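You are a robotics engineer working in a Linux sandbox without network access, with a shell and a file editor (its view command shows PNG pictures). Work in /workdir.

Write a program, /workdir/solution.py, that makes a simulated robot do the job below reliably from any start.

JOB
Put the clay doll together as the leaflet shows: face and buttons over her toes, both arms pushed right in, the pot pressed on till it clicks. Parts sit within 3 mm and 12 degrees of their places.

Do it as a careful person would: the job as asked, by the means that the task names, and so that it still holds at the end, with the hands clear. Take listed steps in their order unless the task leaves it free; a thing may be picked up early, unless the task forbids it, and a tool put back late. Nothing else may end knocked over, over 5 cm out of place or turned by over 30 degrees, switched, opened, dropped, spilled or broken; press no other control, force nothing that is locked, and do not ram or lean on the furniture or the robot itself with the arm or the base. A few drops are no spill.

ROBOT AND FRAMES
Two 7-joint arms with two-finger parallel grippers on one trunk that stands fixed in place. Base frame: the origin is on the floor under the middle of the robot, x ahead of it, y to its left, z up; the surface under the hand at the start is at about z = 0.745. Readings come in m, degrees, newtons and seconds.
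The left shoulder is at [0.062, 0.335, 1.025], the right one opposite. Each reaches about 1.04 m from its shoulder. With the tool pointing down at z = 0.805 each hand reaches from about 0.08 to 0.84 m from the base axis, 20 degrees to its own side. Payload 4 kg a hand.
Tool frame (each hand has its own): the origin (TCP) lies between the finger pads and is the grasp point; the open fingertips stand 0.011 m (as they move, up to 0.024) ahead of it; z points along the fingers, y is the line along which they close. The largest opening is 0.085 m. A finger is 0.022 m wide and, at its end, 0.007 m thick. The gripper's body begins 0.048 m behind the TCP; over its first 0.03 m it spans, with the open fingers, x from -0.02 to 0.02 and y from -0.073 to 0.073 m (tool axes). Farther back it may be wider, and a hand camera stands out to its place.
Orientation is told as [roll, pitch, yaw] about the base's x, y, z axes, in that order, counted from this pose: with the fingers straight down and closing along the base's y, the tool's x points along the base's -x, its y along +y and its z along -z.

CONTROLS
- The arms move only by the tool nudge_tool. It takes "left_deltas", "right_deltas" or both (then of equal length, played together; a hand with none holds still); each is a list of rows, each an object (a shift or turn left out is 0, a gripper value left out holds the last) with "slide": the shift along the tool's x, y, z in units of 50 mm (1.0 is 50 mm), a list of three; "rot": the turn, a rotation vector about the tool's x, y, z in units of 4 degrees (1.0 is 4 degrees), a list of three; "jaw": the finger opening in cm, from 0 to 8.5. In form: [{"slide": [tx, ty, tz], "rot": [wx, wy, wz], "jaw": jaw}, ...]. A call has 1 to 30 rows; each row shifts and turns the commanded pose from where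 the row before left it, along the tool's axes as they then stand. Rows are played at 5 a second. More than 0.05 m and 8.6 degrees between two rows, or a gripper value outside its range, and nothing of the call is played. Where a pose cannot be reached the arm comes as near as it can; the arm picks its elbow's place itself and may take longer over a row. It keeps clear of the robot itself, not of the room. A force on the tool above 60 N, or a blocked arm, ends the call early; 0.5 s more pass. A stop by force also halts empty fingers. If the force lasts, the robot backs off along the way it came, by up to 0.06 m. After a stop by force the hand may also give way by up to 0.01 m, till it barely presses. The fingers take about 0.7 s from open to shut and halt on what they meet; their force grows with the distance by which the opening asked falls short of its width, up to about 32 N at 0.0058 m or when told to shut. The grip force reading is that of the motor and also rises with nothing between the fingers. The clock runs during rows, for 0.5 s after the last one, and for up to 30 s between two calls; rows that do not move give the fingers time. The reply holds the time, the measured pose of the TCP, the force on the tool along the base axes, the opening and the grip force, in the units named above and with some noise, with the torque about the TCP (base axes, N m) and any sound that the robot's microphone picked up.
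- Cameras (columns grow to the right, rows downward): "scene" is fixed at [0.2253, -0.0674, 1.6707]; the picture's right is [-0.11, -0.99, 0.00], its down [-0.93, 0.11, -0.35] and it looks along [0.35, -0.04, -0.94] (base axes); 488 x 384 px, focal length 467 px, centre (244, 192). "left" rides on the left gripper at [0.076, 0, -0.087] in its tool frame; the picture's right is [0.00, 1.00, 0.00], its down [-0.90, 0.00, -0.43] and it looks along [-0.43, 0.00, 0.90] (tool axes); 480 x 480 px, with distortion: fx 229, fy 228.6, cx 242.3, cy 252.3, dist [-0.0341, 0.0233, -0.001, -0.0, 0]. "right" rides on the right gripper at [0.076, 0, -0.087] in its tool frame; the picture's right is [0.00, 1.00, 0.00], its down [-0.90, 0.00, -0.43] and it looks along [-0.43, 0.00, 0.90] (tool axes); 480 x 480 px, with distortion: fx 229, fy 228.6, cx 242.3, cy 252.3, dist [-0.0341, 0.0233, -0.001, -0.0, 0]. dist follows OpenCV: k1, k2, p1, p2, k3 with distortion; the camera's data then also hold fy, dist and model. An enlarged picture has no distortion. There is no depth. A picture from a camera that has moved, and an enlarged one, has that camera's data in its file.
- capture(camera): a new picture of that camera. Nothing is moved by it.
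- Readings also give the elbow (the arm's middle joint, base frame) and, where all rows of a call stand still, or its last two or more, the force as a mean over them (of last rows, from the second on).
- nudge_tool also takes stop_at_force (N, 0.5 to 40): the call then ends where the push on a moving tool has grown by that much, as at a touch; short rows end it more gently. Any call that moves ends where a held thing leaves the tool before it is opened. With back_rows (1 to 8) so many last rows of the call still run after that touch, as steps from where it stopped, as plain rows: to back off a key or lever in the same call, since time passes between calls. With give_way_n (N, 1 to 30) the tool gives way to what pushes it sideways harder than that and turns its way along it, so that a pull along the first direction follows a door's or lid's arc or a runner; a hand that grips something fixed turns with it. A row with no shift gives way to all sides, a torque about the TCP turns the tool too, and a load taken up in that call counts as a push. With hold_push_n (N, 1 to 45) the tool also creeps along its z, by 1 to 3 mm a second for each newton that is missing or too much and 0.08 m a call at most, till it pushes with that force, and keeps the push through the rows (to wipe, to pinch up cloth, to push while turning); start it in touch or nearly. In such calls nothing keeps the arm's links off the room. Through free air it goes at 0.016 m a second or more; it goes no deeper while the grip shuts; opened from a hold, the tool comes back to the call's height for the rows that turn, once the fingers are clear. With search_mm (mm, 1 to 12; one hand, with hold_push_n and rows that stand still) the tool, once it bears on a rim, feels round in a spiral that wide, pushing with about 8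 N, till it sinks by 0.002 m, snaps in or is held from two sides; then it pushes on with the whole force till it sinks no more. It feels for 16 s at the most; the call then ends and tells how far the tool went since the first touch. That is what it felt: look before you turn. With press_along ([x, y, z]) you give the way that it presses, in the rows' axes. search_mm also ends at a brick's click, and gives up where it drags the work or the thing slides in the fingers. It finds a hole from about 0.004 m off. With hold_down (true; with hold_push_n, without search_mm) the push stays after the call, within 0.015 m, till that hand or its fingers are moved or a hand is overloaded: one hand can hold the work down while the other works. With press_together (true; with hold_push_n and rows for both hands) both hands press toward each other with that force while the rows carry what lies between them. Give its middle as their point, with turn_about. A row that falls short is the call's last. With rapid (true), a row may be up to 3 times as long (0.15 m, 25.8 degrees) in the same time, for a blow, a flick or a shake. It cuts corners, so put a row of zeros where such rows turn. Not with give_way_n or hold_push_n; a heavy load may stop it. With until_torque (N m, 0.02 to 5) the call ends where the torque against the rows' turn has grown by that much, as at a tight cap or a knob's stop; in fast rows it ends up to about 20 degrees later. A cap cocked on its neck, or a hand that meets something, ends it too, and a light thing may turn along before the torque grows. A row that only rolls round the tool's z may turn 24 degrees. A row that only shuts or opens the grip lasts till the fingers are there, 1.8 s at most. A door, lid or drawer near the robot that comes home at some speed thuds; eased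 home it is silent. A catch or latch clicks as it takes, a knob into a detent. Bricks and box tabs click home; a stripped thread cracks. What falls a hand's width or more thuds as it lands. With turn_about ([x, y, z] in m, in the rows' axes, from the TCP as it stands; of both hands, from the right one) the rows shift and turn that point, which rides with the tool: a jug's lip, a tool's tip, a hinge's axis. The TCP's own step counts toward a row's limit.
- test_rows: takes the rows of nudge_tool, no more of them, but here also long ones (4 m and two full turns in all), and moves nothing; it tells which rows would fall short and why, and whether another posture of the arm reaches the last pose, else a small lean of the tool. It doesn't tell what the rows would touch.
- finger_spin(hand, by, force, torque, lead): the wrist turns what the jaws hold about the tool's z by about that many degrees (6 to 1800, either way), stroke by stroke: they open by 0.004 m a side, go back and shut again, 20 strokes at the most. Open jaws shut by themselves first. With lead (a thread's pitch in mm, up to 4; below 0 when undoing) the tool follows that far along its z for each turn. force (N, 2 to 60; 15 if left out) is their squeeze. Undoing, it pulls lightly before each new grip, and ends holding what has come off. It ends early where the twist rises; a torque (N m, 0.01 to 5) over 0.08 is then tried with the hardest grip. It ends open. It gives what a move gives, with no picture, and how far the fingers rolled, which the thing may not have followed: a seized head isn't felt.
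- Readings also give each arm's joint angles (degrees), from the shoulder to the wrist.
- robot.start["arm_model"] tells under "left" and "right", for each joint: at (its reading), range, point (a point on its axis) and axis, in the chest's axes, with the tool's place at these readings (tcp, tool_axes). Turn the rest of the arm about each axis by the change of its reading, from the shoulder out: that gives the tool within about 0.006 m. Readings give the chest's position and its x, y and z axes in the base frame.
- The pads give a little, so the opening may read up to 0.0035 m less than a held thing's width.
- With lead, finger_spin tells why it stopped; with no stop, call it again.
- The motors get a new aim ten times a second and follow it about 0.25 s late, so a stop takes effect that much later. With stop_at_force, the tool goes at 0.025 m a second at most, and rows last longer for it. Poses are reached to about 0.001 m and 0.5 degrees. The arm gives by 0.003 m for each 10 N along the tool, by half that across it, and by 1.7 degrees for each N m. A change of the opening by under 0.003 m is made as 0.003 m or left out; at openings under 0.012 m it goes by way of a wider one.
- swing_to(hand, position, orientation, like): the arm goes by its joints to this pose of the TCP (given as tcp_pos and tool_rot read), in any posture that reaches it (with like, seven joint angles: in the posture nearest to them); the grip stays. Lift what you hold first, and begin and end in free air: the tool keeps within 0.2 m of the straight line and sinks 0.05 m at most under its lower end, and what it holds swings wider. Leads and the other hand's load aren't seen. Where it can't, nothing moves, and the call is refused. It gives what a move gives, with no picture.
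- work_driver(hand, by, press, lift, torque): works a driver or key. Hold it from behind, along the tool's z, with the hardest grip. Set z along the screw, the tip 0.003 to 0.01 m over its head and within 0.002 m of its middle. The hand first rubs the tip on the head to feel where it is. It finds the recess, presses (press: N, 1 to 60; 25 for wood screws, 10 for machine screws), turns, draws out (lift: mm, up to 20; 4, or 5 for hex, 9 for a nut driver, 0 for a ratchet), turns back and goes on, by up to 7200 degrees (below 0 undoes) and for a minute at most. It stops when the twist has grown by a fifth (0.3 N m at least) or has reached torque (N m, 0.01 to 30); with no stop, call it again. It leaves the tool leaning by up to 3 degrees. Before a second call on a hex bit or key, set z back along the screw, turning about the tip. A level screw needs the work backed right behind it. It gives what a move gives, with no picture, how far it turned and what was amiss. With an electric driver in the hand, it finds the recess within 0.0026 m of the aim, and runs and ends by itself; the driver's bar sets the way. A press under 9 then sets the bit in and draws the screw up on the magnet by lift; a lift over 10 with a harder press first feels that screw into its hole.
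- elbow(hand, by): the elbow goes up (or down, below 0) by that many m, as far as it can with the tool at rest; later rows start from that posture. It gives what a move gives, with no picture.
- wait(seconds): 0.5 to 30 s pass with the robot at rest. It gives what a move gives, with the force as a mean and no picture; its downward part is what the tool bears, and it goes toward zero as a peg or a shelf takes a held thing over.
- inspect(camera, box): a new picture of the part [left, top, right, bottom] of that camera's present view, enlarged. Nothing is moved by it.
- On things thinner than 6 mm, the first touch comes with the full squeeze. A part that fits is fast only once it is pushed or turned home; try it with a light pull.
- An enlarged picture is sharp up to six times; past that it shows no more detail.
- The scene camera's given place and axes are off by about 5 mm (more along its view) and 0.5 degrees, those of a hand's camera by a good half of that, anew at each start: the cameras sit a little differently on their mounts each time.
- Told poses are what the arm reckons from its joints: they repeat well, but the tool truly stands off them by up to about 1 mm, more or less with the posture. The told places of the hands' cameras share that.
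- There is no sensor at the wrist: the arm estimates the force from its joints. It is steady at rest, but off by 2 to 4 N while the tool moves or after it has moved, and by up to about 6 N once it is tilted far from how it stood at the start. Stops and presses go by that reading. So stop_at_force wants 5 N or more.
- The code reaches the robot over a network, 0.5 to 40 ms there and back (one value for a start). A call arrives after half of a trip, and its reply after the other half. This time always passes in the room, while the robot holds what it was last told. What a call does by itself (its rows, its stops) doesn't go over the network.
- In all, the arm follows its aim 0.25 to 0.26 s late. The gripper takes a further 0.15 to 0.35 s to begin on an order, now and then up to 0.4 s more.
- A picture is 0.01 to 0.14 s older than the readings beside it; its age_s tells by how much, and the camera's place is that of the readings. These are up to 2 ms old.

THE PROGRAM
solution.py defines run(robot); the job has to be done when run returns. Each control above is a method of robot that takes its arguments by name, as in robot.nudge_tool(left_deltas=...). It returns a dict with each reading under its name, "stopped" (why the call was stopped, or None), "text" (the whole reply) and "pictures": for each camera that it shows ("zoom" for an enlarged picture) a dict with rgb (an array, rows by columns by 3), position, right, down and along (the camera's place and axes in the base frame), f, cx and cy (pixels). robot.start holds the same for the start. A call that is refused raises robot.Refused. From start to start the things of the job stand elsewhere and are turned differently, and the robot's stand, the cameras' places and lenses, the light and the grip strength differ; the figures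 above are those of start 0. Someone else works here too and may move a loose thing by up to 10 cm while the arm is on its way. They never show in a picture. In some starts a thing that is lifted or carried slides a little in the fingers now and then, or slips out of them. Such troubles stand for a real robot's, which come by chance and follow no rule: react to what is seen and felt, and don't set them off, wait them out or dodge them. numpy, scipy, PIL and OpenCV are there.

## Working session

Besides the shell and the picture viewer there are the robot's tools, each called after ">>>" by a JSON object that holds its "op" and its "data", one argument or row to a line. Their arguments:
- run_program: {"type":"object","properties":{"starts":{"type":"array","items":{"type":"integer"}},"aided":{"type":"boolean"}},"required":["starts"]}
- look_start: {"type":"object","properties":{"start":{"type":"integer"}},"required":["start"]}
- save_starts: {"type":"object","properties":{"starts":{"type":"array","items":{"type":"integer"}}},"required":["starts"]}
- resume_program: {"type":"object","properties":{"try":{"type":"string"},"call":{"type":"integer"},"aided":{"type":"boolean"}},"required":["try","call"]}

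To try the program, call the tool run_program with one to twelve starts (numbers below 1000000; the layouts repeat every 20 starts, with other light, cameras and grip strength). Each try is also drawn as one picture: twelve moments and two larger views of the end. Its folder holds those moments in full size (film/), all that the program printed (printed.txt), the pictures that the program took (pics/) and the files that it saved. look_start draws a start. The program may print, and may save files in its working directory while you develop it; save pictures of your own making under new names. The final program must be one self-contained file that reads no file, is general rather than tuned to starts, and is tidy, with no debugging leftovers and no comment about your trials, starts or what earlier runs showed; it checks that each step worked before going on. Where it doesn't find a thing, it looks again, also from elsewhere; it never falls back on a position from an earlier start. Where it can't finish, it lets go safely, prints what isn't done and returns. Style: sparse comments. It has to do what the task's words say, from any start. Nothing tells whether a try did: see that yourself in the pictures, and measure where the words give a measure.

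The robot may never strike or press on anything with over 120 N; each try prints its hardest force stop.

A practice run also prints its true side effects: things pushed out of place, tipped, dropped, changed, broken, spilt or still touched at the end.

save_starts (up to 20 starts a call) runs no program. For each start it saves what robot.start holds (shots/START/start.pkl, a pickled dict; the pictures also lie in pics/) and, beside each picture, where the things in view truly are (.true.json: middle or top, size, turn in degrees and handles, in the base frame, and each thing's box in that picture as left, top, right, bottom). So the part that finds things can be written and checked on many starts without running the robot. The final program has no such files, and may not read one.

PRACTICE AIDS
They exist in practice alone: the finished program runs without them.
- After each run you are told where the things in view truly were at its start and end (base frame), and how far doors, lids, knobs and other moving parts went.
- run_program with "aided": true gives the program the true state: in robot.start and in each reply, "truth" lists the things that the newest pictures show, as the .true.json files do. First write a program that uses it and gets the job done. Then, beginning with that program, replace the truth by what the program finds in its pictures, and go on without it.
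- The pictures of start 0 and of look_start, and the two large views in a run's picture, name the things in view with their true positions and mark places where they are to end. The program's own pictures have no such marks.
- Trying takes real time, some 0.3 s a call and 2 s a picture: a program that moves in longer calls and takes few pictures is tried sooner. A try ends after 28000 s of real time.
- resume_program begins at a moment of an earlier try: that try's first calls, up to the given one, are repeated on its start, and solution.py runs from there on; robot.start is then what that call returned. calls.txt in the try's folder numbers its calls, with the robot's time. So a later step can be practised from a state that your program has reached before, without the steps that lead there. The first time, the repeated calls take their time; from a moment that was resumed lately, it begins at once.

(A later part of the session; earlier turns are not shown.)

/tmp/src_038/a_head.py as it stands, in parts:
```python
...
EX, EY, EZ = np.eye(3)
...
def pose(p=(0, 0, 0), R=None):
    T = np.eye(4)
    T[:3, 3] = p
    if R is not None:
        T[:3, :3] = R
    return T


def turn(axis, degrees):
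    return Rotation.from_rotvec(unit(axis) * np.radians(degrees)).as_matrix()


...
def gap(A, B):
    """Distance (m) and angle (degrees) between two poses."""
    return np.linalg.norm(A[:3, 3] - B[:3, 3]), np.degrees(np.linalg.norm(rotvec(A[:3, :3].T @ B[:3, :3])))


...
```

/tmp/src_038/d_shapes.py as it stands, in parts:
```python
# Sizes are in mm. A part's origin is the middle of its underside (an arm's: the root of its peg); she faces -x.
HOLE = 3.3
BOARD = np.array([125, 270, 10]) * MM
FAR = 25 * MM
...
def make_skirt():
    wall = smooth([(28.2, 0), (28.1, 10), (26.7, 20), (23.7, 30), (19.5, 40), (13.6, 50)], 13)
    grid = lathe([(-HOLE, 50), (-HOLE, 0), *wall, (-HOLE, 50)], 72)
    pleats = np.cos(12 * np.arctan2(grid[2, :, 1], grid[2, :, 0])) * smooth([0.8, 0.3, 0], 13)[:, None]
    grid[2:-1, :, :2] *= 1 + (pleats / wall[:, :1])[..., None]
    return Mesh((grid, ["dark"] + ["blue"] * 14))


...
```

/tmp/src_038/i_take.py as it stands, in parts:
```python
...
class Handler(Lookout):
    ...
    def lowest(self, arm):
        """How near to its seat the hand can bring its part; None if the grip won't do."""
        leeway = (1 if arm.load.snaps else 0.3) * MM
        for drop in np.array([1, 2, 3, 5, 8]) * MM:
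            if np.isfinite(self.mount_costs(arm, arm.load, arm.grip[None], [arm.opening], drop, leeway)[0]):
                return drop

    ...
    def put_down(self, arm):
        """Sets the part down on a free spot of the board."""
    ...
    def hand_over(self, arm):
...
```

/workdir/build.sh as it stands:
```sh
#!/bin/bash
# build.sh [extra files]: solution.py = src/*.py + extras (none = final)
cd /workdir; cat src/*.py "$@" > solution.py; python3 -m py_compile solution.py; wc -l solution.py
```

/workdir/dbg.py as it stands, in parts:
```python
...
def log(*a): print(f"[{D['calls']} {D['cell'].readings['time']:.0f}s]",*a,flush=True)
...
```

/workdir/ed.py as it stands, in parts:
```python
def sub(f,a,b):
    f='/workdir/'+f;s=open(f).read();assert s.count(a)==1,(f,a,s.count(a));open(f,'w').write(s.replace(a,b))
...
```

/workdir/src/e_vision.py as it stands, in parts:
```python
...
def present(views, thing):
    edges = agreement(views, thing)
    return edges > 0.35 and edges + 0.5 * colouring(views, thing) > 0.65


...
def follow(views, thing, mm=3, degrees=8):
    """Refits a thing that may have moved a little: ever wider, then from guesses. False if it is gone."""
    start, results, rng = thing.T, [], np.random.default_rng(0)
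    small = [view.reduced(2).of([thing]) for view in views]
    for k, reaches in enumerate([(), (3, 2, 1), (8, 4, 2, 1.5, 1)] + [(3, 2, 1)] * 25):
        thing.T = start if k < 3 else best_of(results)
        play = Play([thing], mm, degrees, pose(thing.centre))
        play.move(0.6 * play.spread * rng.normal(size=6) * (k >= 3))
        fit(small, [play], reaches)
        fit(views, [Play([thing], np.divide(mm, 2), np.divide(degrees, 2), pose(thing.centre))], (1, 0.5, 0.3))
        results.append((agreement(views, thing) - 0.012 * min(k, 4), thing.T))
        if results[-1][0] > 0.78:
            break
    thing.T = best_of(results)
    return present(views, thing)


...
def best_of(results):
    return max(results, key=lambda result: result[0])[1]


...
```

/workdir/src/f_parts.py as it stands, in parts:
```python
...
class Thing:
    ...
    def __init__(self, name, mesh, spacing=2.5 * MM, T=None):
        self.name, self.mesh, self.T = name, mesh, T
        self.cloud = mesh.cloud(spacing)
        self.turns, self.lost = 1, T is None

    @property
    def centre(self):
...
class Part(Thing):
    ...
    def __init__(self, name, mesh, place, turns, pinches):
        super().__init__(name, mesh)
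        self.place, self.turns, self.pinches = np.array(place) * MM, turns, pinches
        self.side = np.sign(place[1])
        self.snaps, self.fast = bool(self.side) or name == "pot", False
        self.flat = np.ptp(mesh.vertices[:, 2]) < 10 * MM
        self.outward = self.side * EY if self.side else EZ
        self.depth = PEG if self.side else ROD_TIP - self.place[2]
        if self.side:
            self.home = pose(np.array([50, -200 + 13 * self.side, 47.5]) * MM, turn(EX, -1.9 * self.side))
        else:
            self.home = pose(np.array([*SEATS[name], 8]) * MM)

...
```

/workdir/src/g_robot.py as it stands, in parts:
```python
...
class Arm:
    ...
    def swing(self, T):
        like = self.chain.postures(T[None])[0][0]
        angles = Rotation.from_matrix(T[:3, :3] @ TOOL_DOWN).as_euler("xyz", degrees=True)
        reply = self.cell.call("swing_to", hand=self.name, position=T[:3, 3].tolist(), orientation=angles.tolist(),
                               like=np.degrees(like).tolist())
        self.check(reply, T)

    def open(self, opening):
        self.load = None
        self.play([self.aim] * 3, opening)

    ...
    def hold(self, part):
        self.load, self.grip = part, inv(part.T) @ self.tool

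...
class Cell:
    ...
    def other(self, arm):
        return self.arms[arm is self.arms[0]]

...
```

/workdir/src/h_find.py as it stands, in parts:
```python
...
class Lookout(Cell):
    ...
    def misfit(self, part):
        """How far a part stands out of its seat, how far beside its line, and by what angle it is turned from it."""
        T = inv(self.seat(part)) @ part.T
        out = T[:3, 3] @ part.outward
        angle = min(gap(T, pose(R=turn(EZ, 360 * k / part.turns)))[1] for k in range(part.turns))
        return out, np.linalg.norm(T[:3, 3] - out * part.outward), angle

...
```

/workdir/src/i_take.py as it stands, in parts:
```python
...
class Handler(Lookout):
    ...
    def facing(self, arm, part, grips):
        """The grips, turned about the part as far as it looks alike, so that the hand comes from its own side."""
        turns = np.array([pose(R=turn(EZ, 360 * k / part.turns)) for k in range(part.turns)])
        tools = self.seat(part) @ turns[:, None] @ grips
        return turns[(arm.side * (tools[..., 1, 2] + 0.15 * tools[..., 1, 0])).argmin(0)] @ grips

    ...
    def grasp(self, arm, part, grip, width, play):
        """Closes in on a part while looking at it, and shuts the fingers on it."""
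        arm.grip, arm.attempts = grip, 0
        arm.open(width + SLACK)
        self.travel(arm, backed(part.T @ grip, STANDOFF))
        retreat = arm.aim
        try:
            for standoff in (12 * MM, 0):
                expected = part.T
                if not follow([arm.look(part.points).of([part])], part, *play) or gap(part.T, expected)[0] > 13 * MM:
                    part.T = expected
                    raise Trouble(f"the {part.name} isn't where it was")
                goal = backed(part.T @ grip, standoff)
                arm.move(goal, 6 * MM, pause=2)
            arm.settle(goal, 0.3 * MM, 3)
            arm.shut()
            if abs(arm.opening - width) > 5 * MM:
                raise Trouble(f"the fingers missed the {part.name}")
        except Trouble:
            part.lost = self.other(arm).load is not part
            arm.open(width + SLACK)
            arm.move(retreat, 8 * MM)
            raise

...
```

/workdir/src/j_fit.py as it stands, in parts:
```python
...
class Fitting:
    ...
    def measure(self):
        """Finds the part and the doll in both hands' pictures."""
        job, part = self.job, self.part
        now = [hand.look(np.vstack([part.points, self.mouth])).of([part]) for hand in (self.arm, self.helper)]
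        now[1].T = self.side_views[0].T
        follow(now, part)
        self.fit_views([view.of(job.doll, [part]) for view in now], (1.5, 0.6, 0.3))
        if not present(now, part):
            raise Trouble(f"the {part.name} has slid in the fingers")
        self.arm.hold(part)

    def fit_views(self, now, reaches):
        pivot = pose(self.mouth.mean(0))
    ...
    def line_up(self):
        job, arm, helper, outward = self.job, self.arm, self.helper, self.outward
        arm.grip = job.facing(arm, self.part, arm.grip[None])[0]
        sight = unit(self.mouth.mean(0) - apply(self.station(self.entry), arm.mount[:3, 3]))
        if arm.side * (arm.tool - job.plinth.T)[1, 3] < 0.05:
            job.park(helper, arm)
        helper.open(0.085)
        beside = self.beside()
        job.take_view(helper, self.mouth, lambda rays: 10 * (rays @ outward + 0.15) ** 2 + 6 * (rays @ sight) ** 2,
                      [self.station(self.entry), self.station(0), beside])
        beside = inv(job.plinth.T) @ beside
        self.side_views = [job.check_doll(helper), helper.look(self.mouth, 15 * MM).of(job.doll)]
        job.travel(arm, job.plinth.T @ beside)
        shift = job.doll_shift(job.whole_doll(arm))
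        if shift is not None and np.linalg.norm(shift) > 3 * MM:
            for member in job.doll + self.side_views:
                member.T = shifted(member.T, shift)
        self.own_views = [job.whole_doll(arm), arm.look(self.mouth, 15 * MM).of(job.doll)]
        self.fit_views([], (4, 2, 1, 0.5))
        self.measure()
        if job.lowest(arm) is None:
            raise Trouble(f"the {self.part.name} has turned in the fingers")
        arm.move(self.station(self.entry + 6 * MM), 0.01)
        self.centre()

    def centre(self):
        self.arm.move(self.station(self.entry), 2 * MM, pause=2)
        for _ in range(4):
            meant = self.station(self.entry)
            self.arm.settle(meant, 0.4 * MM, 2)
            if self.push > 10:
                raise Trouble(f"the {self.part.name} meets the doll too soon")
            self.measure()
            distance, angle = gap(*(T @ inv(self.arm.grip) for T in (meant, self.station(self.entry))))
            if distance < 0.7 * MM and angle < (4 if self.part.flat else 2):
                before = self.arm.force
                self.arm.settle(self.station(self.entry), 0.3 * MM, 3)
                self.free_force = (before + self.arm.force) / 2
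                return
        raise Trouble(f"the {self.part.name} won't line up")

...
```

```bash
cd /workdir && cat > t3.py <<'EOF'
import re,glob
for d in sorted(glob.glob('runs/03[2-9]_start*')+glob.glob('runs/040_start*')):
    try: L=open(d+'/log.txt').read()
    except: continue
    m=re.search(r'GRASP skirt (\w+) az (\S+) tilt (\d+)',L)
    if not m: continue
    L=L[m.end():]
    P=re.findall(r"\[(\d+) \d+s\] \w+ ([\d.]+) [\d.]+ skirt \[(.*?)\] \[(.*?)\] TRUE d\[(.*?)\] yaw (\S+) tilt (\d+)",L)[:4]
    cam=re.search(r'cam (\S+)',L)[1]
    print(d[5:],m[1][0],m[2],m[3],cam,' | '.join(f"{p[1]} dy {float(p[4].split()[1]):+.1f} yaw {(float(p[3].split()[2])-float(p[5])+45)%90-45:+.0f}" for p in P))
EOF
python3 t3.py
```

```text
032_start10 l -90 48 -0.7 0.92 dy +0.7 yaw +0 | 0.87 dy -0.4 yaw +0 | 0.89 dy -0.0 yaw +0 | 0.81 dy +1.1 yaw +1
032_start24 l -90 48 -0.7 0.91 dy -0.4 yaw +0 | 0.95 dy -0.7 yaw +0 | 0.94 dy -1.3 yaw -1 | 0.76 dy -0.7 yaw -1
032_start26 l -90 48 -0.7 0.87 dy +0.8 yaw +0 | 1.00 dy +0.7 yaw +0 | 0.85 dy +0.5 yaw -1 | 0.87 dy +0.3 yaw -1
032_start27 l -90 48 -0.7 0.94 dy -0.6 yaw -0 | 0.94 dy -0.8 yaw +0 | 0.82 dy -1.0 yaw +1 | 0.80 dy -1.4 yaw +0
032_start32 l -90 48 -0.7 0.83 dy -0.1 yaw -0 | 0.79 dy -1.3 yaw -0 | 0.92 dy -0.7 yaw -0 | 0.91 dy -0.3 yaw +0
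032_start34 l -90 48 -0.7 0.95 dy -0.3 yaw -0 | 0.88 dy -0.3 yaw -0 | 0.91 dy -0.8 yaw -1 | 0.89 dy -0.6 yaw -1
032_start35 l -90 48 -0.7 0.88 dy +0.9 yaw +0 | 0.86 dy +0.3 yaw +0 | 0.84 dy -0.4 yaw +1 | 0.81 dy +0.8 yaw -0
033_start16 l -90 48 -0.7 0.94 dy +0.1 yaw -0 | 0.89 dy +0.1 yaw -0 | 0.82 dy -0.1 yaw +0 | 0.73 dy +0.0 yaw -1
033_start21 l -90 48 -0.7 0.90 dy -0.1 yaw +0 | 0.92 dy +0.1 yaw +0 | 0.90 dy -1.0 yaw -0 | 0.70 dy -1.4 yaw -0
033_start23 l -90 48 -0.7 0.94 dy +0.2 yaw +0 | 0.94 dy +0.5 yaw +0 | 0.80 dy -0.3 yaw -0 | 0.73 dy +0.7 yaw -0
033_start28 l -90 48 -0.7 0.89 dy -0.0 yaw -0 | 0.86 dy -0.1 yaw -0 | 0.87 dy -0.3 yaw +1 | 0.86 dy +0.2 yaw +1
033_start34 l -90 48 -0.7 0.95 dy -0.0 yaw -0 | 0.90 dy -0.2 yaw -0 | 0.86 dy -0.3 yaw -0 | 0.87 dy -0.7 yaw -1
033_start37 l -90 48 -0.7 0.90 dy -0.4 yaw +0 | 0.83 dy -0.9 yaw +0 | 0.85 dy -1.0 yaw -1 | 0.84 dy -0.6 yaw +1
033_start39 l -90 48 -0.7 0.88 dy +0.8 yaw +0 | 0.83 dy +0.0 yaw +0 | 0.82 dy +0.1 yaw +0 | 0.68 dy -1.2 yaw +1
034_start16 l -90 48 -0.7 0.91 dy +0.1 yaw +0 | 0.87 dy -0.1 yaw +0 | 0.80 dy -0.5 yaw +1 | 0.80 dy +0.4 yaw -0
034_start34 l -90 48 -0.7 0.98 dy -0.1 yaw +0 | 0.90 dy -0.3 yaw +0 | 0.86 dy -0.9 yaw -0 | 0.89 dy +0.1 yaw -1
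034_start36 l -90 48 -0.7 0.84 dy +0.1 yaw +1 | 0.89 dy +0.2 yaw +1 | 0.87 dy -0.5 yaw +0 | 0.69 dy -0.6 yaw -1
034_start45 l -90 48 -0.7 0.84 dy +1.6 yaw +0 | 0.82 dy +1.2 yaw +0 | 0.84 dy +0.4 yaw +2 | 0.74 dy +2.1 yaw +2
034_start49 l -90 48 -0.7 0.87 dy -0.3 yaw -0 | 0.98 dy -1.0 yaw -0 | 0.80 dy -0.4 yaw -0 | 0.65 dy +0.5 yaw +0
034_start51 l -90 48 -0.7 0.87 dy +0.5 yaw -0 | 0.97 dy -0.2 yaw -0 | 0.79 dy +0.3 yaw +0 | 0.71 dy +1.1 yaw +1
034_start53 l -90 48 -0.7 0.85 dy -0.1 yaw +0 | 0.79 dy -1.0 yaw +0 | 0.88 dy -0.9 yaw -0 | 0.84 dy -0.6 yaw +1
036_start36 l -90 48 -0.7 0.82 dy +0.8 yaw +1 | 0.87 dy +0.3 yaw +1 | 0.86 dy +0.0 yaw -0 | 0.64 dy -1.2 yaw -0
036_start60 l -90 48 -0.7 0.94 dy +0.7 yaw -0 | 0.93 dy +0.0 yaw -0 | 0.80 dy -0.0 yaw +1 | 0.80 dy +0.6 yaw +1
036_start61 l -90 48 -0.7 0.89 dy +1.3 yaw +0 | 0.88 dy +1.0 yaw +0 | 0.82 dy +1.4 yaw -0 | 0.68 dy +1.9 yaw -1
036_start62 l -90 48 -0.7 0.86 dy +0.4 yaw +0 | 0.90 dy -0.5 yaw +0 | 0.85 dy -0.6 yaw +1 | 0.83 dy +0.4 yaw -1
036_start63 l -90 48 -0.7 0.86 dy +0.3 yaw +0 | 0.91 dy +0.1 yaw +0 | 0.80 dy -1.1 yaw -0 | 0.76 dy +1.3 yaw +1
036_start67 l -90 48 -0.7 0.90 dy -0.3 yaw -0 | 0.95 dy -0.4 yaw +0 | 0.91 dy -0.3 yaw -1 | 0.82 dy -1.4 yaw -0
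036_start70 l -90 48 -0.7 0.94 dy +0.1 yaw -0 | 0.82 dy +0.4 yaw -0 | 0.94 dy -0.4 yaw +0 | 0.94 dy +0.3 yaw +1
037_start36 l -90 48 -0.7 0.86 dy +0.7 yaw +2 | 0.79 dy +0.5 yaw +2 | 0.89 dy -0.6 yaw +0 | 0.65 dy -0.5 yaw -0
037_start61 l -90 48 -0.7 0.87 dy +1.7 yaw +1 | 0.90 dy +1.5 yaw +1 | 0.81 dy +1.6 yaw +0 | 0.83 dy +1.2 yaw +0
037_start64 l -90 48 -0.7 0.91 dy -0.1 yaw +0 | 1.00 dy -0.4 yaw +0 | 0.86 dy -0.3 yaw +1 | 0.84 dy -1.4 yaw +1
037_start65 l -90 48 -0.7 0.88 dy +0.6 yaw +0 | 0.91 dy -3.2 yaw +1 | 0.83 dy -0.2 yaw +1 | 0.79 dy +0.7 yaw +1
037_start66 l -90 48 -0.7 0.88 dy +0.2 yaw -0 | 0.88 dy -0.8 yaw -0 | 0.83 dy -0.4 yaw +0 | 0.81 dy -0.4 yaw +1
037_start68 l -90 48 -0.7 0.89 dy -0.4 yaw +0 | 0.95 dy -0.5 yaw +0 | 0.92 dy -1.1 yaw -1 | 0.92 dy -0.8 yaw -1
037_start69 l -90 48 -0.7 0.93 dy -0.3 yaw -0 | 0.90 dy -0.6 yaw -0 | 0.79 dy -1.5 yaw +0 | 0.78 dy -0.7 yaw -0
038_start36 l -90 48 -0.7 0.80 dy +0.5 yaw +0 | 0.86 dy +0.7 yaw +1 | 0.86 dy -0.4 yaw -0 | 0.21 dy -100.5 yaw -28
038_start71 l -90 48 -0.7 0.82 dy +0.7 yaw -0 | 0.85 dy +0.7 yaw -0 | 0.80 dy +0.5 yaw -1 | 0.69 dy +0.6 yaw -1
038_start72 l -90 48 -0.7 0.97 dy +0.6 yaw +0 | 1.00 dy +0.6 yaw +0 | 0.88 dy +0.6 yaw -0 | 0.79 dy +0.0 yaw -0
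038_start73 l -90 48 -0.7 0.84 dy +0.1 yaw +0 | 0.92 dy -0.6 yaw +0 | 0.82 dy -1.0 yaw -1 | 0.81 dy -1.0 yaw -1
038_start74 l -90 48 -0.7 0.97 dy +1.2 yaw +0 | 0.88 dy +0.9 yaw +0 | 0.85 dy +0.5 yaw +1 | 0.76 dy +0.8 yaw -1
038_start75 l -90 48 -0.7 0.92 dy -0.4 yaw -0 | 0.91 dy -0.9 yaw -0 | 0.83 dy -0.9 yaw -1 | 0.80 dy -1.1 yaw +1
038_start77 l -90 48 -0.7 0.86 dy -0.2 yaw +0 | 0.81 dy -1.1 yaw +0 | 0.86 dy -0.8 yaw -0 | 0.85 dy -0.5 yaw -0
038_start78 l -90 48 -0.7 0.92 dy -0.9 yaw +0 | 0.84 dy -1.0 yaw +1 | 0.78 dy -1.9 yaw -0 | 0.69 dy -1.6 yaw -1
040_start36 l -90 48 -0.7 0.80 dy +0.6 yaw +1 | 0.90 dy +0.4 yaw +1 | 0.88 dy +0.5 yaw +0 | 0.72 dy -1.8 yaw +1
040_start80 l -90 48 -0.7 0.89 dy -0.1 yaw -0 | 0.86 dy -0.1 yaw -0 | 0.80 dy -1.1 yaw +0 | 0.82 dy -1.1 yaw -0
040_start81 l -90 48 -0.7 0.89 dy -0.3 yaw +3 | 0.81 dy -0.4 yaw +3 | 0.83 dy -0.8 yaw +1 | 0.86 dy -0.3 yaw +0
040_start82 l -90 48 -0.7 0.87 dy +0.7 yaw -0 | 0.95 dy +0.2 yaw -0 | 0.86 dy +0.3 yaw +1 | 0.90 dy +1.6 yaw +1
040_start83 l -90 48 -0.7 0.92 dy -0.2 yaw -0 | 0.82 dy -2.2 yaw +1 | 0.83 dy -1.4 yaw +1 | 0.83 dy -0.2 yaw +0
040_start89 l -90 48 -0.7 0.88 dy +0.2 yaw -0 | 0.81 dy +0.1 yaw -1 | 0.92 dy -0.4 yaw -1 | 0.11 dy -87.3 yaw -2
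040_start92 l -90 48 -0.7 0.86 dy +0.1 yaw -0 | 0.85 dy -0.2 yaw -0 | 0.83 dy -1.0 yaw -1 | 0.81 dy +0.1 yaw -1
040_start96 l -90 48 -0.7 0.85 dy +0.1 yaw +0 | 0.93 dy -0.2 yaw +0 | 0.86 dy -1.1 yaw -0 | 0.83 dy -0.8 yaw -0
```

```bash
cd /workdir
cat mont.py; ls runs/041_start104; for s in 041_start104 041_start106 041_start111 042_start115 042_start117 042_start122; do ls runs/$s/pics/*_zoom.png | sort -t/ -k4 -n | tail -6 | tr '\n' ' '; echo; done; cat src/g_robot.py
```

```text
import sys,cv2,numpy as np
def mont(files,out,cols,scale=1.0):
    ims=[cv2.imread(f) if isinstance(f,str) else f for f in files]
    h=max(i.shape[0] for i in ims);w=max(i.shape[1] for i in ims)
    rows=(len(ims)+cols-1)//cols
    M=np.zeros((rows*h,cols*w,3),np.uint8)
    for k,i in enumerate(ims):
        M[k//cols*h:k//cols*h+i.shape[0],k%cols*w:k%cols*w+i.shape[1]]=i
    if scale!=1: M=cv2.resize(M,None,fx=scale,fy=scale,interpolation=cv2.INTER_AREA if scale<1 else cv2.INTER_CUBIC)
    cv2.imwrite(out,M)
if __name__=='__main__':
    mont(sys.argv[4:],sys.argv[1],int(sys.argv[2]),float(sys.argv[3]))
calls.txt
film
film.png
pics
printed.txt
solution.py
runs/041_start104/pics/874_zoom.png runs/041_start104/pics/875_zoom.png runs/041_start104/pics/877_zoom.png runs/041_start104/pics/878_zoom.png runs/041_start104/pics/880_zoom.png runs/041_start104/pics/881_zoom.png 
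runs/041_start106/pics/811_zoom.png runs/041_start106/pics/812_zoom.png runs/041_start106/pics/814_zoom.png runs/041_start106/pics/815_zoom.png runs/041_start106/pics/817_zoom.png runs/041_start106/pics/818_zoom.png 
runs/041_start111/pics/844_zoom.png runs/041_start111/pics/845_zoom.png runs/041_start111/pics/847_zoom.png runs/041_start111/pics/848_zoom.png runs/041_start111/pics/850_zoom.png runs/041_start111/pics/851_zoom.png 
runs/042_start115/pics/794_zoom.png runs/042_start115/pics/795_zoom.png runs/042_start115/pics/797_zoom.png runs/042_start115/pics/798_zoom.png runs/042_start115/pics/800_zoom.png runs/042_start115/pics/801_zoom.png 
runs/042_start117/pics/818_zoom.png runs/042_start117/pics/819_zoom.png runs/042_start117/pics/821_zoom.png runs/042_start117/pics/822_zoom.png runs/042_start117/pics/824_zoom.png runs/042_start117/pics/825_zoom.png 
runs/042_start122/pics/811_zoom.png runs/042_start122/pics/812_zoom.png runs/042_start122/pics/814_zoom.png runs/042_start122/pics/815_zoom.png runs/042_start122/pics/817_zoom.png runs/042_start122/pics/818_zoom.png 

# ---------------------------------------------------------------- the robot

class Arm:
    """One arm with its camera. Rows count from the commanded pose, so that is kept in aim."""

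    def __init__(self, cell, name):
        start = cell.robot.start
        self.cell, self.name = cell, name
        self.chain = Chain(start["arm_model"][name], pose(start["chest position"], np.array(start["chest axes"]).T))
        self.side = self.chain.side
        self.rest = pose((0.45, 0.27 * self.side, 1.04), aim(-75 * self.side, 20, True))
        self.aim = self.tool
        self.lens = start["pictures"][name]
        self.mount = inv(self.tool) @ camera_pose(self.lens)
        self.trim, self.gains, self.attempts = np.eye(4), 1, 0
        self.load = self.grip = self.free_force = None

    def reading(self, key):
        return np.array(self.cell.readings[f"{self.name}_{key}"], float)

    @property
    def tool(self):
        R = Rotation.from_euler("xyz", self.reading("tool_rot"), degrees=True).as_matrix()
        return pose(self.reading("tcp_pos"), R @ TOOL_DOWN)

    @property
    def camera(self):
        return self.tool @ self.mount @ self.trim

    @property
    def joints(self):
        return np.radians(self.reading("joint angles"))

    @property
    def opening(self):
        return float(self.reading("opening"))

    @property
    def force(self):
        return self.reading("wrist_force")

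    @property
    def forearm(self):
        elbow, wrist = self.chain.forward(self.joints)[2][0, [3, 5]]
        return (np.linspace(elbow, wrist, 8)[:, None] + 0.075 * directions(40)).reshape(-1, 3)

    @property
    def carried(self):
        """Points of the load in the tool's frame."""
        return apply(inv(self.grip), self.load.cloud[::4]) if self.load else None

    def rest_beyond(self, y):
        self.rest = shifted(self.rest, self.side * max(0, y - self.side * self.rest[1, 3]) * EY)

    def rows(self, poses):
        steps = [inv(A) @ B for A, B in zip([self.aim, *poses], poses)]
        return [{"slide": (D[:3, 3] / 0.05).tolist(), "rot": (np.degrees(rotvec(D[:3, :3])) / 4).tolist()}
                for D in steps]

    def play(self, poses, jaw=None):
        for first in range(0, len(poses), 30):
            batch = poses[first:first + 30]
            rows = self.rows(batch)
            if jaw is not None:
                rows[0]["jaw"] = float(np.clip(100 * jaw, 0, 8.5))
            reply = self.cell.call("nudge_tool", **{f"{self.name}_deltas": rows})
            self.check(reply, batch[-1])

    def check(self, reply, goal):
        fault = reply["stopped"] or next((key for key in reply if "out of reach" in key), None)
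        self.aim = self.tool if fault else goal
        if self.load and (self.opening < 3 * MM or "left the tool" in (fault or "")):
            fault = f"the {self.load.name} slipped out of the fingers"
            self.load.lost, self.load = True, None
        if fault:
            raise Trouble(fault)

    def move(self, T, step=0.02, pause=0):
        self.play(between(self.aim, T, step, 6) + [T] * pause)

    def settle(self, T, within=0.2 * MM, tries=6):
        """Corrects the aim till the tool reads as T."""
        for _ in range(tries):
            distance, angle = gap(self.tool, T)
            if distance < within and angle < 0.25:
                break
            miss = inv(self.tool) @ T
            self.move(self.aim @ twist(0.7 * np.concatenate([miss[:3, 3], rotvec(miss[:3, :3])])), pause=1)

    def swing(self, T):
        like = self.chain.postures(T[None])[0][0]
        angles = Rotation.from_matrix(T[:3, :3] @ TOOL_DOWN).as_euler("xyz", degrees=True)
        reply = self.cell.call("swing_to", hand=self.name, position=T[:3, 3].tolist(), orientation=angles.tolist(),
                               like=np.degrees(like).tolist())
        self.check(reply, T)

    def open(self, opening):
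        self.load = None
        self.play([self.aim] * 3, opening)

    def shut(self):
        self.free_force = self.force
        self.play([self.aim] * 4, 0)

    def hold(self, part):
        self.load, self.grip = part, inv(part.T) @ self.tool

    def look(self, points=None, margin=6 * MM):
        """The whole picture, or the part of it that shows the points, enlarged."""
        if points is None:
            picture = self.cell.call("capture", camera=self.name)["pictures"][self.name]
            self.gains = white_balance(picture, self.gains)
        else:
            p = apply(inv(self.camera), points)
            scale = self.lens["f"] / np.maximum(p[:, 2:], 0.02)
            pixels = p[:, :2] * scale + [self.lens["cx"], self.lens["cy"]]
            low, high = (pixels - margin * scale).min(0), (pixels + margin * scale).max(0)
            size = len(self.lens["rgb"])
            half = int(np.clip((high - low).max() / 2, size / 12, size / 2))
            x, y = np.clip((low + high) / 2, half, size - half).astype(int).tolist()
            box = [x - half, y - half, x + half, y + half]
            picture = self.cell.call("inspect", camera=self.name, box=box)["pictures"]["zoom"]
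        return View(picture, camera_pose(picture) @ self.trim, self.gains, self.cell.screens())


def white_balance(picture, otherwise):
    """Gains that give the board's felt its own colour."""
    rgb = cv2.blur(np.asarray(picture["rgb"], np.float32), (5, 5))[::3, ::3].reshape(-1, 3)
    r, g, b = rgb.T
    felt = rgb[(r > 1.15 * g) & (b > 1.2 * g) & (r < 1.4 * b) & (g > 20)]
    return PURPLE / np.percentile(felt, 65, axis=0) if len(felt) > 200 else otherwise


class Obstacles:
    """Points that a hand has to keep clear of, over the board and the table."""

    def __init__(self, board, clouds):
        self.to_board, self.points = inv(board.T), np.vstack(clouds)

    @cached_property
    def tree(self):
        return cKDTree(self.points)

    def heights(self, points, tcp):
        """How high the points are over what lies under them. Far from the board and the fingers that may be clutter."""
        p = apply(self.to_board, points)
        off = (np.abs(p[:, :2]) - BOARD[:2]).max(1)
        cluttered = (off > 0.1) & (np.linalg.norm(points - tcp, axis=1) > 0.14)
        return p[:, 2] + BOARD[2] * (off > 2 * MM) - 0.09 * cluttered

    def room(self, T, opening, load=None):
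        """The room that a hand at T has to spare; load holds points, in the tool's frame, of what it carries."""
        hand = gripper(opening)
        corners = hand.mesh.vertices
        room = (self.heights(apply(T, corners), T[:3, 3]) - 0.3 * MM + 0.05 * np.minimum(corners[:, 2], 0)).min()
        if room > -3 * MM:
            room = min(room, hand.room(apply(inv(T), self.points)))
        if load is not None:
            points = apply(T, load)
            room = min(room, self.tree.query(points, distance_upper_bound=FAR)[0].min() - MM,
                       self.heights(points, T[:3, 3]).min())
        return room


class Cell:
    """The robot, what is known of the things around it, and ways to move among them."""

    def __init__(self, robot):
        self.robot, self.readings, self.clicks = robot, dict(robot.start), 0
        self.arms = [Arm(self, name) for name in HANDS]
        self.board, self.plinth = Thing("board", make_board()), Thing("plinth", make_plinth())
        self.board.cloud = self.board.cloud[self.board.cloud[:, 2] > MM]
        self.leaflet = Thing("leaflet", make_leaflet(), 10 * MM)
        self.parts, self.doll = make_parts(), [self.plinth]
        self.bodice, self.failed_sights = self.parts[2], []

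    def call(self, control, **arguments):
        try:
            reply = getattr(self.robot, control)(**arguments)
        except self.robot.Refused as refusal:
            raise Trouble(f"{control} was refused: {refusal}") from refusal
        self.readings.update(reply)
        self.clicks += any(word in str(reply.get("heard")) for word in ("snap", "click"))
        for arm in self.arms:
            if arm.load:
                arm.load.T = arm.tool @ inv(arm.grip)
        return reply

    def other(self, arm):
        return self.arms[arm is self.arms[0]]

    def free_hand(self, place):
        return max((arm for arm in self.arms if not arm.load), key=lambda arm: arm.side * place[1])

    def seat(self, part):
        """The pose that a part has on the finished doll."""
        return self.bodice.T @ pose(part.place - self.bodice.place) if part.side else self.plinth.T @ pose(part.place)

    def home(self, part):
        """The pose that a part has in the kit."""
        return self.board.T @ part.home

    def known(self):
        """Things with their poses. A lost part may be where it began or, if it is next in turn, on the doll."""
        things = [thing for thing in (self.board, self.leaflet, self.plinth) if thing.T is not None]
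        things += [part for part in self.parts if part in self.doll or not part.lost]
        due = [part for part in self.parts if part not in self.doll and self.plinth in things][:1]
        return [*((thing, thing.T) for thing in things), *((part, self.seat(part)) for part in due if part.lost),
                *((part, self.home(part)) for part in self.parts if due and part not in things)]

    def screens(self):
        return self.known() + [(gripper(arm.opening), arm.tool) for arm in self.arms]

    def obstacles(self, without=(), hand=None, more=()):
        clouds = [apply(T, thing.cloud) for thing, T in self.known() if thing not in without]
        if hand:
            clouds += [apply(hand.tool, gripper(hand.opening).cloud), hand.forearm]
        return Obstacles(self.board, [*clouds, *more])

    def routes(self, arm, goal):
        """Ways to a pose as lists of legs: the direct one first, then wider and wider ones."""
        start = arm.aim
        distance, angle = gap(start, goal)
        if distance < 0.1 and angle < 25:
            yield [between(start, goal, 0.015, 5)]
        lowest = min(start[2, 3], goal[2, 3])
        for detour, rise, back in product(([], [arm.rest]), (0, 0.04, 0.08, 0.13, 0.18, 0.24, 0.3), (0, 0.05)):
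            ends = [[backed(T, back)] * (back > 0) for T in (start, goal)]
            for end, T in zip(ends, (backed(start, back), backed(goal, back))):
                end += [shifted(T, (lowest + rise - T[2, 3]) * EZ)] * bool(T[2, 3] < lowest + rise)
            leaving, coming = [start, *ends[0]], [*ends[1][::-1], goal]
            here, reached = arm.chain.solve(leaving[-1][None], [arm.joints])
            stops = [*detour, coming[0]]
            postures, strains = arm.chain.postures(np.array(stops))
            if reached[0] and np.isfinite(strains).all():
                up, down = ([between(A, B, 0.02, 5) for A, B in zip(way, way[1:])] for way in (leaving, coming))
                yield up + [arm.chain.sweep(a, b) + [T] for a, b, T in zip([*here, *postures], postures, stops)] + down

    def travel(self, arm, goal):
        """Takes the hand to a pose through free air, and lets it come to rest."""
        distance, angle = gap(arm.aim, arm.tool)
        if distance > 8 * MM or angle > 3:
            arm.aim = arm.tool
        obstacles, load = self.obstacles([arm.load], self.other(arm)), arm.carried
        ends = [(T[:3, 3], obstacles.room(T, arm.opening, load)) for T in (arm.aim, goal)]
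        if ends[1][1] < -MM:
            raise Trouble(f"there is no room for the {arm.name} hand")

        def tightness(T):
            wanted = min(18 * MM, *(room + 0.1 * np.linalg.norm(T[:3, 3] - p) for p, room in ends))
            return (wanted - obstacles.room(T, arm.opening, load)) / (max(wanted, 0) + 2 * MM)

        best, route = 0.75, None
        for legs in self.routes(arm, goal):
            poses = sum(legs, [])
            passed = list(takewhile(lambda value: value < best, map(tightness, poses)))
            if len(passed) == len(poses):
                best, route = max(passed), legs
            if best < 0.3:
                break
        if not route:
            raise Trouble(f"the {arm.name} hand has no free way")
        for leg in route[:-1] + [route[-1] + [goal] * 2]:
            arm.play(leg)

    def park(self, *arms):
        for arm in arms:
            if gap(arm.aim, arm.rest)[0] > 5 * MM:
                self.travel(arm, arm.rest)
            if np.abs(arm.joints - arm.chain.postures(arm.rest[None])[0]).max() > 0.5:
                arm.swing(arm.rest)

    def take_view(self, arm, points, dislike, keep_off=(), distance=0.19):
        """Brings a hand's camera to where it sees the points; dislike gives the cost of each line of sight.

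        keep_off lists poses that the other hand is about to take."""
        other, target = self.other(arm), points.mean(0)
        axes = np.array([aim(*angles) for angles in product(range(0, 360, 15), range(5, 80, 10), (True, False))])
        sights = unit([(x, y, 1) for x in (-0.45, 0, 0.45) for y in (-0.6, -0.3, 0)])
        cameras = np.array([arm.mount[:3, 3] + d * arm.mount[:3, :3] @ sight
                            for d in (distance, 1.25 * distance, 1.6 * distance) for sight in sights])
        rays = np.einsum("nij,mj->nmi", axes, cameras - arm.mount[:3, 3])
        cost = dislike(unit(rays)) + 2 * np.linalg.norm(rays, axis=2) / distance + np.tile(4 * (1 - sights[:, 2]), 3)
        cost += 2 * np.maximum(0, arm.side * axes[:, 1, 2:])
        obstacles = self.obstacles([arm.load], other, [apply(T, gripper(other.opening).cloud) for T in keep_off])
        screens = [(gripper(other.opening), T) for T in keep_off[:1]] + [(self.leaflet, self.leaflet.T)]
        order = np.argsort(cost.ravel())
        for first in range(0, 3000, 600):
            n, m = np.unravel_index(order[first:first + 600], cost.shape)
            poses = np.array([pose(target - R @ camera, R) for R, camera in zip(axes[n], cameras[m])])
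            total = cost[n, m] + arm.chain.postures(poses)[1]
            for T in poses[np.argsort(total)[:np.isfinite(total).sum()]]:
                eye = apply(T, arm.mount[:3, 3])
                hidden = (thing.mesh.hides(apply(inv(F), eye), apply(inv(F), points)).mean() for thing, F in screens)
                if obstacles.room(T, arm.opening) > 15 * MM and max(hidden) <= 0.4:
                    return self.travel(arm, T)
        raise Trouble("there is no place to look from")
```

```bash
cd /workdir && python3 mont.py /tmp/a.png 3 0.7 runs/041_start104/pics/875_zoom.png runs/041_start106/pics/812_zoom.png runs/041_start111/pics/845_zoom.png runs/042_start115/pics/795_zoom.png runs/042_start117/pics/819_zoom.png runs/042_start122/pics/812_zoom.png
```

```text
(no output)
```

View /tmp/a.png

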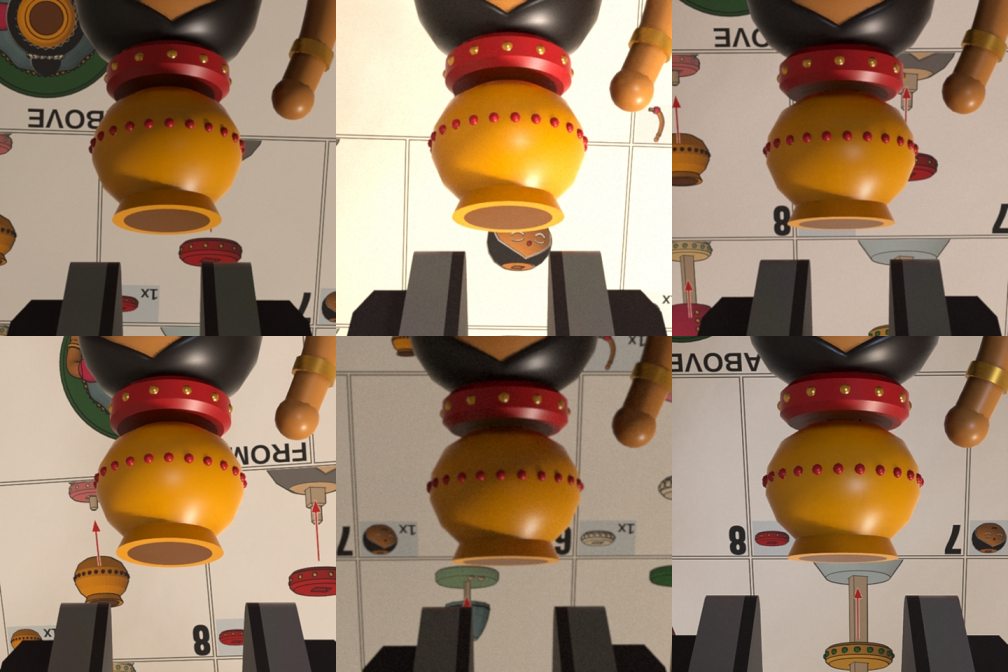

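```bash
cd /workdir && cat > e.py <<'EOF'
exec(open('ed.py').read())
sub('src/e_vision.py','''    thing.T = best_of(results)
    return present(views, thing)
''','''    thing.T = min(best_of(results) @ spins(thing.pleats), key=lambda T: gap(T, start)[1])
    return present(views, thing)
''')
sub('src/f_parts.py','''        self.turns, self.lost = 1, T is None
''','''        self.turns, self.lost = 1, T is None
        self.pleats = PLEATS if name == "skirt" else 1
''')
sub('src/d_shapes.py','''HOLE = 3.3
''','''HOLE, PLEATS = 3.3, 12
''')
sub('src/d_shapes.py','np.cos(12 * np','np.cos(PLEATS * np')
sub('src/i_take.py','''        turns = np.array([pose(R=turn(EZ, 360 * k / part.turns)) for k in range(part.turns)])
''','''        turns = spins(part.turns)
''')
sub('src/h_find.py','''min(gap(T, pose(R=turn(EZ, 360 * k / part.turns)))[1] for k in range(part.turns))''','''min(gap(T, spin)[1] for spin in spins(part.turns))''')
sub('src/f_parts.py','''        self.snaps, self.fast = bool(self.side) or name == "pot", False
''','''        self.snaps = bool(self.side) or name == "pot"
        self.fast, self.attempts = False, 0
''')
sub('src/g_robot.py','''self.trim, self.gains, self.attempts = np.eye(4), 1, 0''','''self.trim, self.gains = np.eye(4), 1''')
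sub('src/i_take.py','''        arm.grip, arm.attempts = grip, 0
''','''        arm.grip = grip
''')
sub('src/i_take.py','''        arm.hold(part)
        if in_stand:''','''        arm.hold(part)
        part.attempts = 0
        if in_stand:''')
sub('src/j_fit.py','''        for _ in range(4):
            arm.attempts = (arm.attempts + 1) % 5
            if not arm.attempts:
                break
            if arm.attempts < 3 and self.lowest(arm) is not None:
                return arm
            self.hand_over(arm)
            arm = self.other(arm)
        self.put_down(arm)
''','''        while part.attempts < 6:
            part.attempts += 1
            if part.attempts != 3 and self.lowest(arm) is not None:
                return arm
            self.hand_over(arm)
            arm = self.other(arm)
        part.attempts = 0
        self.put_down(arm)
''')
sub('src/g_robot.py','''                arm.swing(arm.rest)

    def take_view''','''                arm.swing(arm.rest)
            if not arm.load and arm.opening < 0.08:
                arm.open(0.085)

    def take_view''')
sub('src/j_fit.py','''        helper.open(0.085)
''','')
EOF
python3 e.py; cat src/a_head.py; cat mc.py
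```

```text
"""Assembles the clay doll: skirt, belt, bodice, necklace, head, pad, pot, then both arms."""
from contextlib import suppress
from copy import copy
from functools import cached_property, lru_cache
from itertools import product, takewhile

import cv2
import numpy as np
from scipy.interpolate import CubicSpline
from scipy.spatial import cKDTree
from scipy.spatial.transform import Rotation

MM = 1e-3
EX, EY, EZ = np.eye(3)
TOOL_DOWN = np.diag([-1.0, 1.0, -1.0])
HANDS = ("left", "right")
TABLE = 0.745


class Trouble(Exception):
    """A step did not work; it may be tried again."""


# ---------------------------------------------------------------- poses

def unit(v):
    v = np.asarray(v, float)
    return v / np.maximum(np.linalg.norm(v, axis=-1, keepdims=True), 1e-12)


def pose(p=(0, 0, 0), R=None):
    T = np.eye(4)
    T[:3, 3] = p
    if R is not None:
        T[:3, :3] = R
    return T


def turn(axis, degrees):
    return Rotation.from_rotvec(unit(axis) * np.radians(degrees)).as_matrix()


def inv(T):
    return pose(-T[:3, :3].T @ T[:3, 3], T[:3, :3].T)


def apply(T, points):
    return np.asarray(points, float) @ T[:3, :3].T + T[:3, 3]


def shifted(T, by):
    return pose(T[:3, 3] + by, T[:3, :3])


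def backed(T, by):
    return T @ pose(-by * EZ)


def rotvec(R):
    return Rotation.from_matrix(R).as_rotvec()


def twist(x):
    return pose(x[:3], Rotation.from_rotvec(x[3:]).as_matrix())


def gap(A, B):
    """Distance (m) and angle (degrees) between two poses."""
    return np.linalg.norm(A[:3, 3] - B[:3, 3]), np.degrees(np.linalg.norm(rotvec(A[:3, :3].T @ B[:3, :3])))


def between(A, B, step, degrees):
    """Evenly spaced poses on the straight way from A (left out) to B."""
    d, a = gap(A, B)
    n = int(max(1, np.ceil(d / step), np.ceil(a / degrees)))
    w = rotvec(A[:3, :3].T @ B[:3, :3])
    return [pose(A[:3, 3] + (B[:3, 3] - A[:3, 3]) * k / n, A[:3, :3] @ Rotation.from_rotvec(w * k / n).as_matrix())
            for k in range(1, n + 1)]


def aim(azimuth, tilt, flipped=False):
    """Tool axes for fingers that lean from straight down toward an azimuth; flipped puts the camera on top."""
    R = turn(EZ, azimuth) @ turn(EY, -tilt) @ TOOL_DOWN
    return R @ turn(EZ, 180) if flipped else R

exec(open('lib0.py').read())
name,before,n,tilted=sys.argv[1],sys.argv[2],int(sys.argv[3]),int(sys.argv[4])
rng=np.random.default_rng(1)
S=[]
for d in sorted(glob.glob('runs/03[01]_start*')):
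    m=re.search(r"\[(\d+) \d+s\] === SAVED "+before,open(d+'/log.txt').read())
    if m: S.append(d[5:]+f'/state_{m[1]}.pkl')
bad=0;J={};tot=0
for k in range(n):
    f=S[k%len(S)];j=J.get(f) or J.setdefault(f,load(f));p=next(q for q in j.parts if q.name==name)
    if not hasattr(p,'T0'): p.T0=p.T
    ob=j.obstacles([p])
    for _ in range(200):
        R=turn(EZ,rng.uniform(0,360))@(p.T0[:3,:3] if tilted else np.eye(3))
        p.T=pose(p.T0[:3,3]+np.r_[rng.uniform(-.1,.1,2),0],R);p.T=shifted(p.T,-ob.heights(p.points,p.centre).min()*EZ)
        d=ob.tree.query(p.points)[0].min()
        if 3*MM<d<25*MM and apply(inv(j.leaflet.T),p.centre)[0]<0: break
    t=time.time();c={a:j.pick_costs(a,p) for a in j.arms};nf=[np.isfinite(x).sum() for x in c.values()]
    ch=j.ranked_grips(p,c) if sum(nf)<40 else [1]
    if not ch or sum(nf)<40: print(f,apply(inv(j.board.T),p.centre)*1000,f'gap {d*1000:.0f}',nf,len(ch),f'{time.time()-t:.0f}s',flush=True)
    bad+=not ch
print(name,bad,'of',n)
```

```bash
cd /workdir && cat > e.py <<'EOF'
exec(open('ed.py').read())
sub('src/j_fit.py','while part.attempts < 6','while part.attempts < 5')
sub('src/a_head.py','''def inv(T):''','''def spins(count):
    """Evenly spaced turns about z, as poses."""
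    return np.array([pose(R=turn(EZ, 360 * k / count)) for k in range(count)])


def inv(T):''')
EOF
python3 e.py; ./build.sh dbg.py; grep -n "copy" src/*.py | head; cat sm; (for a in "skirt survey" "belt skirt" "bodice belt" "necklace bodice"; do ./py mc.py $a 24 0 > /tmp/mc_${a%% *}.txt 2>&1 & done; wait); tail -n 5 /tmp/mc_*.txt; cat py; nproc
```

```text
2233 solution.py
src/a_head.py:3:from copy import copy
#!/bin/bash
# sm NNN: summary of the end of each start of a run
for d in /workdir/runs/$1_start*; do f=$d/log.txt; [ -f $f ] || continue; echo "== $(basename $d) $(grep -c TROUBLE $f) troubles, $(grep -c HAND_OVER $f) handovers"; (grep gain $f | tail -1; grep SEAT $f | tail -2 | cut -d' ' -f4- | tr '\n' ' '; echo) | sed -E 's/ +/ /g; s/\[ /[/g; s/ \]/]/g; s/^\[[0-9]+ [0-9]+s\] //'; done
==> /tmp/mc_belt.txt <==
belt 0 of 24

==> /tmp/mc_bodice.txt <==
030_start31/state_215.pkl [147.  256.5   6. ] gap 16 [np.int64(32), np.int64(0)] 26 2s
bodice 0 of 24

==> /tmp/mc_necklace.txt <==
030_start16/state_287.pkl [34.68 53.66  3.5 ] gap 11 [np.int64(19), np.int64(14)] 40 11s
necklace 0 of 24

==> /tmp/mc_skirt.txt <==
031_start10/state_74.pkl [103.62  67.18  25.  ] gap 15 [np.int64(16), np.int64(6)] 9 2s
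030_start25/state_72.pkl [104.83 183.21  25.  ] gap 19 [np.int64(18), np.int64(4)] 5 2s
030_start29/state_71.pkl [54.95 54.77 25.  ] gap 9 [np.int64(25), np.int64(9)] 8 2s
031_start22/state_74.pkl [38.03 67.26 25.  ] gap 8 [np.int64(24), np.int64(0)] 5 1s
skirt 0 of 24
#!/bin/bash
cd /workdir; export OMP_NUM_THREADS=1 OPENBLAS_NUM_THREADS=1 PYTHONPATH=$PYTHONPATH:/workdir; rm -f /tmp/a.png; exec python3 "$@"
2
```

```bash
cd /workdir && grep -n "copy" src/*.py; grep -c "copy" solution_042.py; grep -n "copy" solution_042.py; python3 -m pyflakes solution_042.py 2>&1 | head; diff <(cat src/*.py) solution_042.py
```

```text
src/a_head.py:3:from copy import copy
1
3:from copy import copy
python3.13: No module named pyflakes
43,47d42
< def spins(count):
<     """Evenly spaced turns about z, as poses."""
<     return np.array([pose(R=turn(EZ, 360 * k / count)) for k in range(count)])
< 
< 
298c293
< HOLE, PLEATS = 3.3, 12
---
> HOLE = 3.3
320c315
<     pleats = np.cos(PLEATS * np.arctan2(grid[2, :, 1], grid[2, :, 0])) * smooth([0.8, 0.3, 0], 13)[:, None]
---
>     pleats = np.cos(12 * np.arctan2(grid[2, :, 1], grid[2, :, 0])) * smooth([0.8, 0.3, 0], 13)[:, None]
701c696
<     thing.T = min(best_of(results) @ spins(thing.pleats), key=lambda T: gap(T, start)[1])
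---
>     thing.T = best_of(results)
814d808
<         self.pleats = PLEATS if name == "skirt" else 1
832,833c826
<         self.snaps = bool(self.side) or name == "pot"
<         self.fast, self.attempts = False, 0
---
>         self.snaps, self.fast = bool(self.side) or name == "pot", False
923c916
<         self.trim, self.gains = np.eye(4), 1
---
>         self.trim, self.gains, self.attempts = np.eye(4), 1, 0
1180,1181d1172
<             if not arm.load and arm.opening < 0.08:
<                 arm.open(0.085)
1467c1458
<         angle = min(gap(T, spin)[1] for spin in spins(part.turns))
---
>         angle = min(gap(T, pose(R=turn(EZ, 360 * k / part.turns)))[1] for k in range(part.turns))
1531c1522
<         turns = spins(part.turns)
---
>         turns = np.array([pose(R=turn(EZ, 360 * k / part.turns)) for k in range(part.turns)])
1600c1591
<         arm.grip = grip
---
>         arm.grip, arm.attempts = grip, 0
1635d1625
<         part.attempts = 0
1852a1843
>         helper.open(0.085)
2034,2036c2025,2029
<         while part.attempts < 5:
<             part.attempts += 1
<             if part.attempts != 3 and self.lowest(arm) is not None:
---
>         for _ in range(4):
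>             arm.attempts = (arm.attempts + 1) % 5
>             if not arm.attempts:
>                 break
>             if arm.attempts < 3 and self.lowest(arm) is not None:
2040d2032
<         part.attempts = 0
```

```bash
cd /workdir && sed -i '/^from copy import copy$/d' src/a_head.py && grep -n "copy(" dbg.py lib0.py | cut -c1-80; ./build.sh && cat > unused.py <<'EOF'
import ast,re,collections
s=open('solution.py').read();t=ast.parse(s)
c=collections.Counter(re.findall(r'[A-Za-z_]\w*',s))
names=set()
for n in ast.walk(t):
    if isinstance(n,(ast.FunctionDef,ast.ClassDef)): names.add(n.name)
    if isinstance(n,ast.alias): names.add(n.asname or n.name)
    if isinstance(n,ast.Name) and isinstance(n.ctx,ast.Store): names.add(n.id)
    if isinstance(n,ast.Attribute) and isinstance(n.ctx,ast.Store): names.add(n.attr)
print('unused',[n for n in names if c[n]<2],'long',[i for i,l in enumerate(s.splitlines(),1) if len(l)>120])
EOF
python3 unused.py; ./build.sh dbg.py
```

```text
dbg.py:9:    im=(255*(v.rgb[...,::-1]/255.)**.75).astype(np.uint8).copy()
2117 solution.py
unused ['run'] long []
2232 solution.py
```

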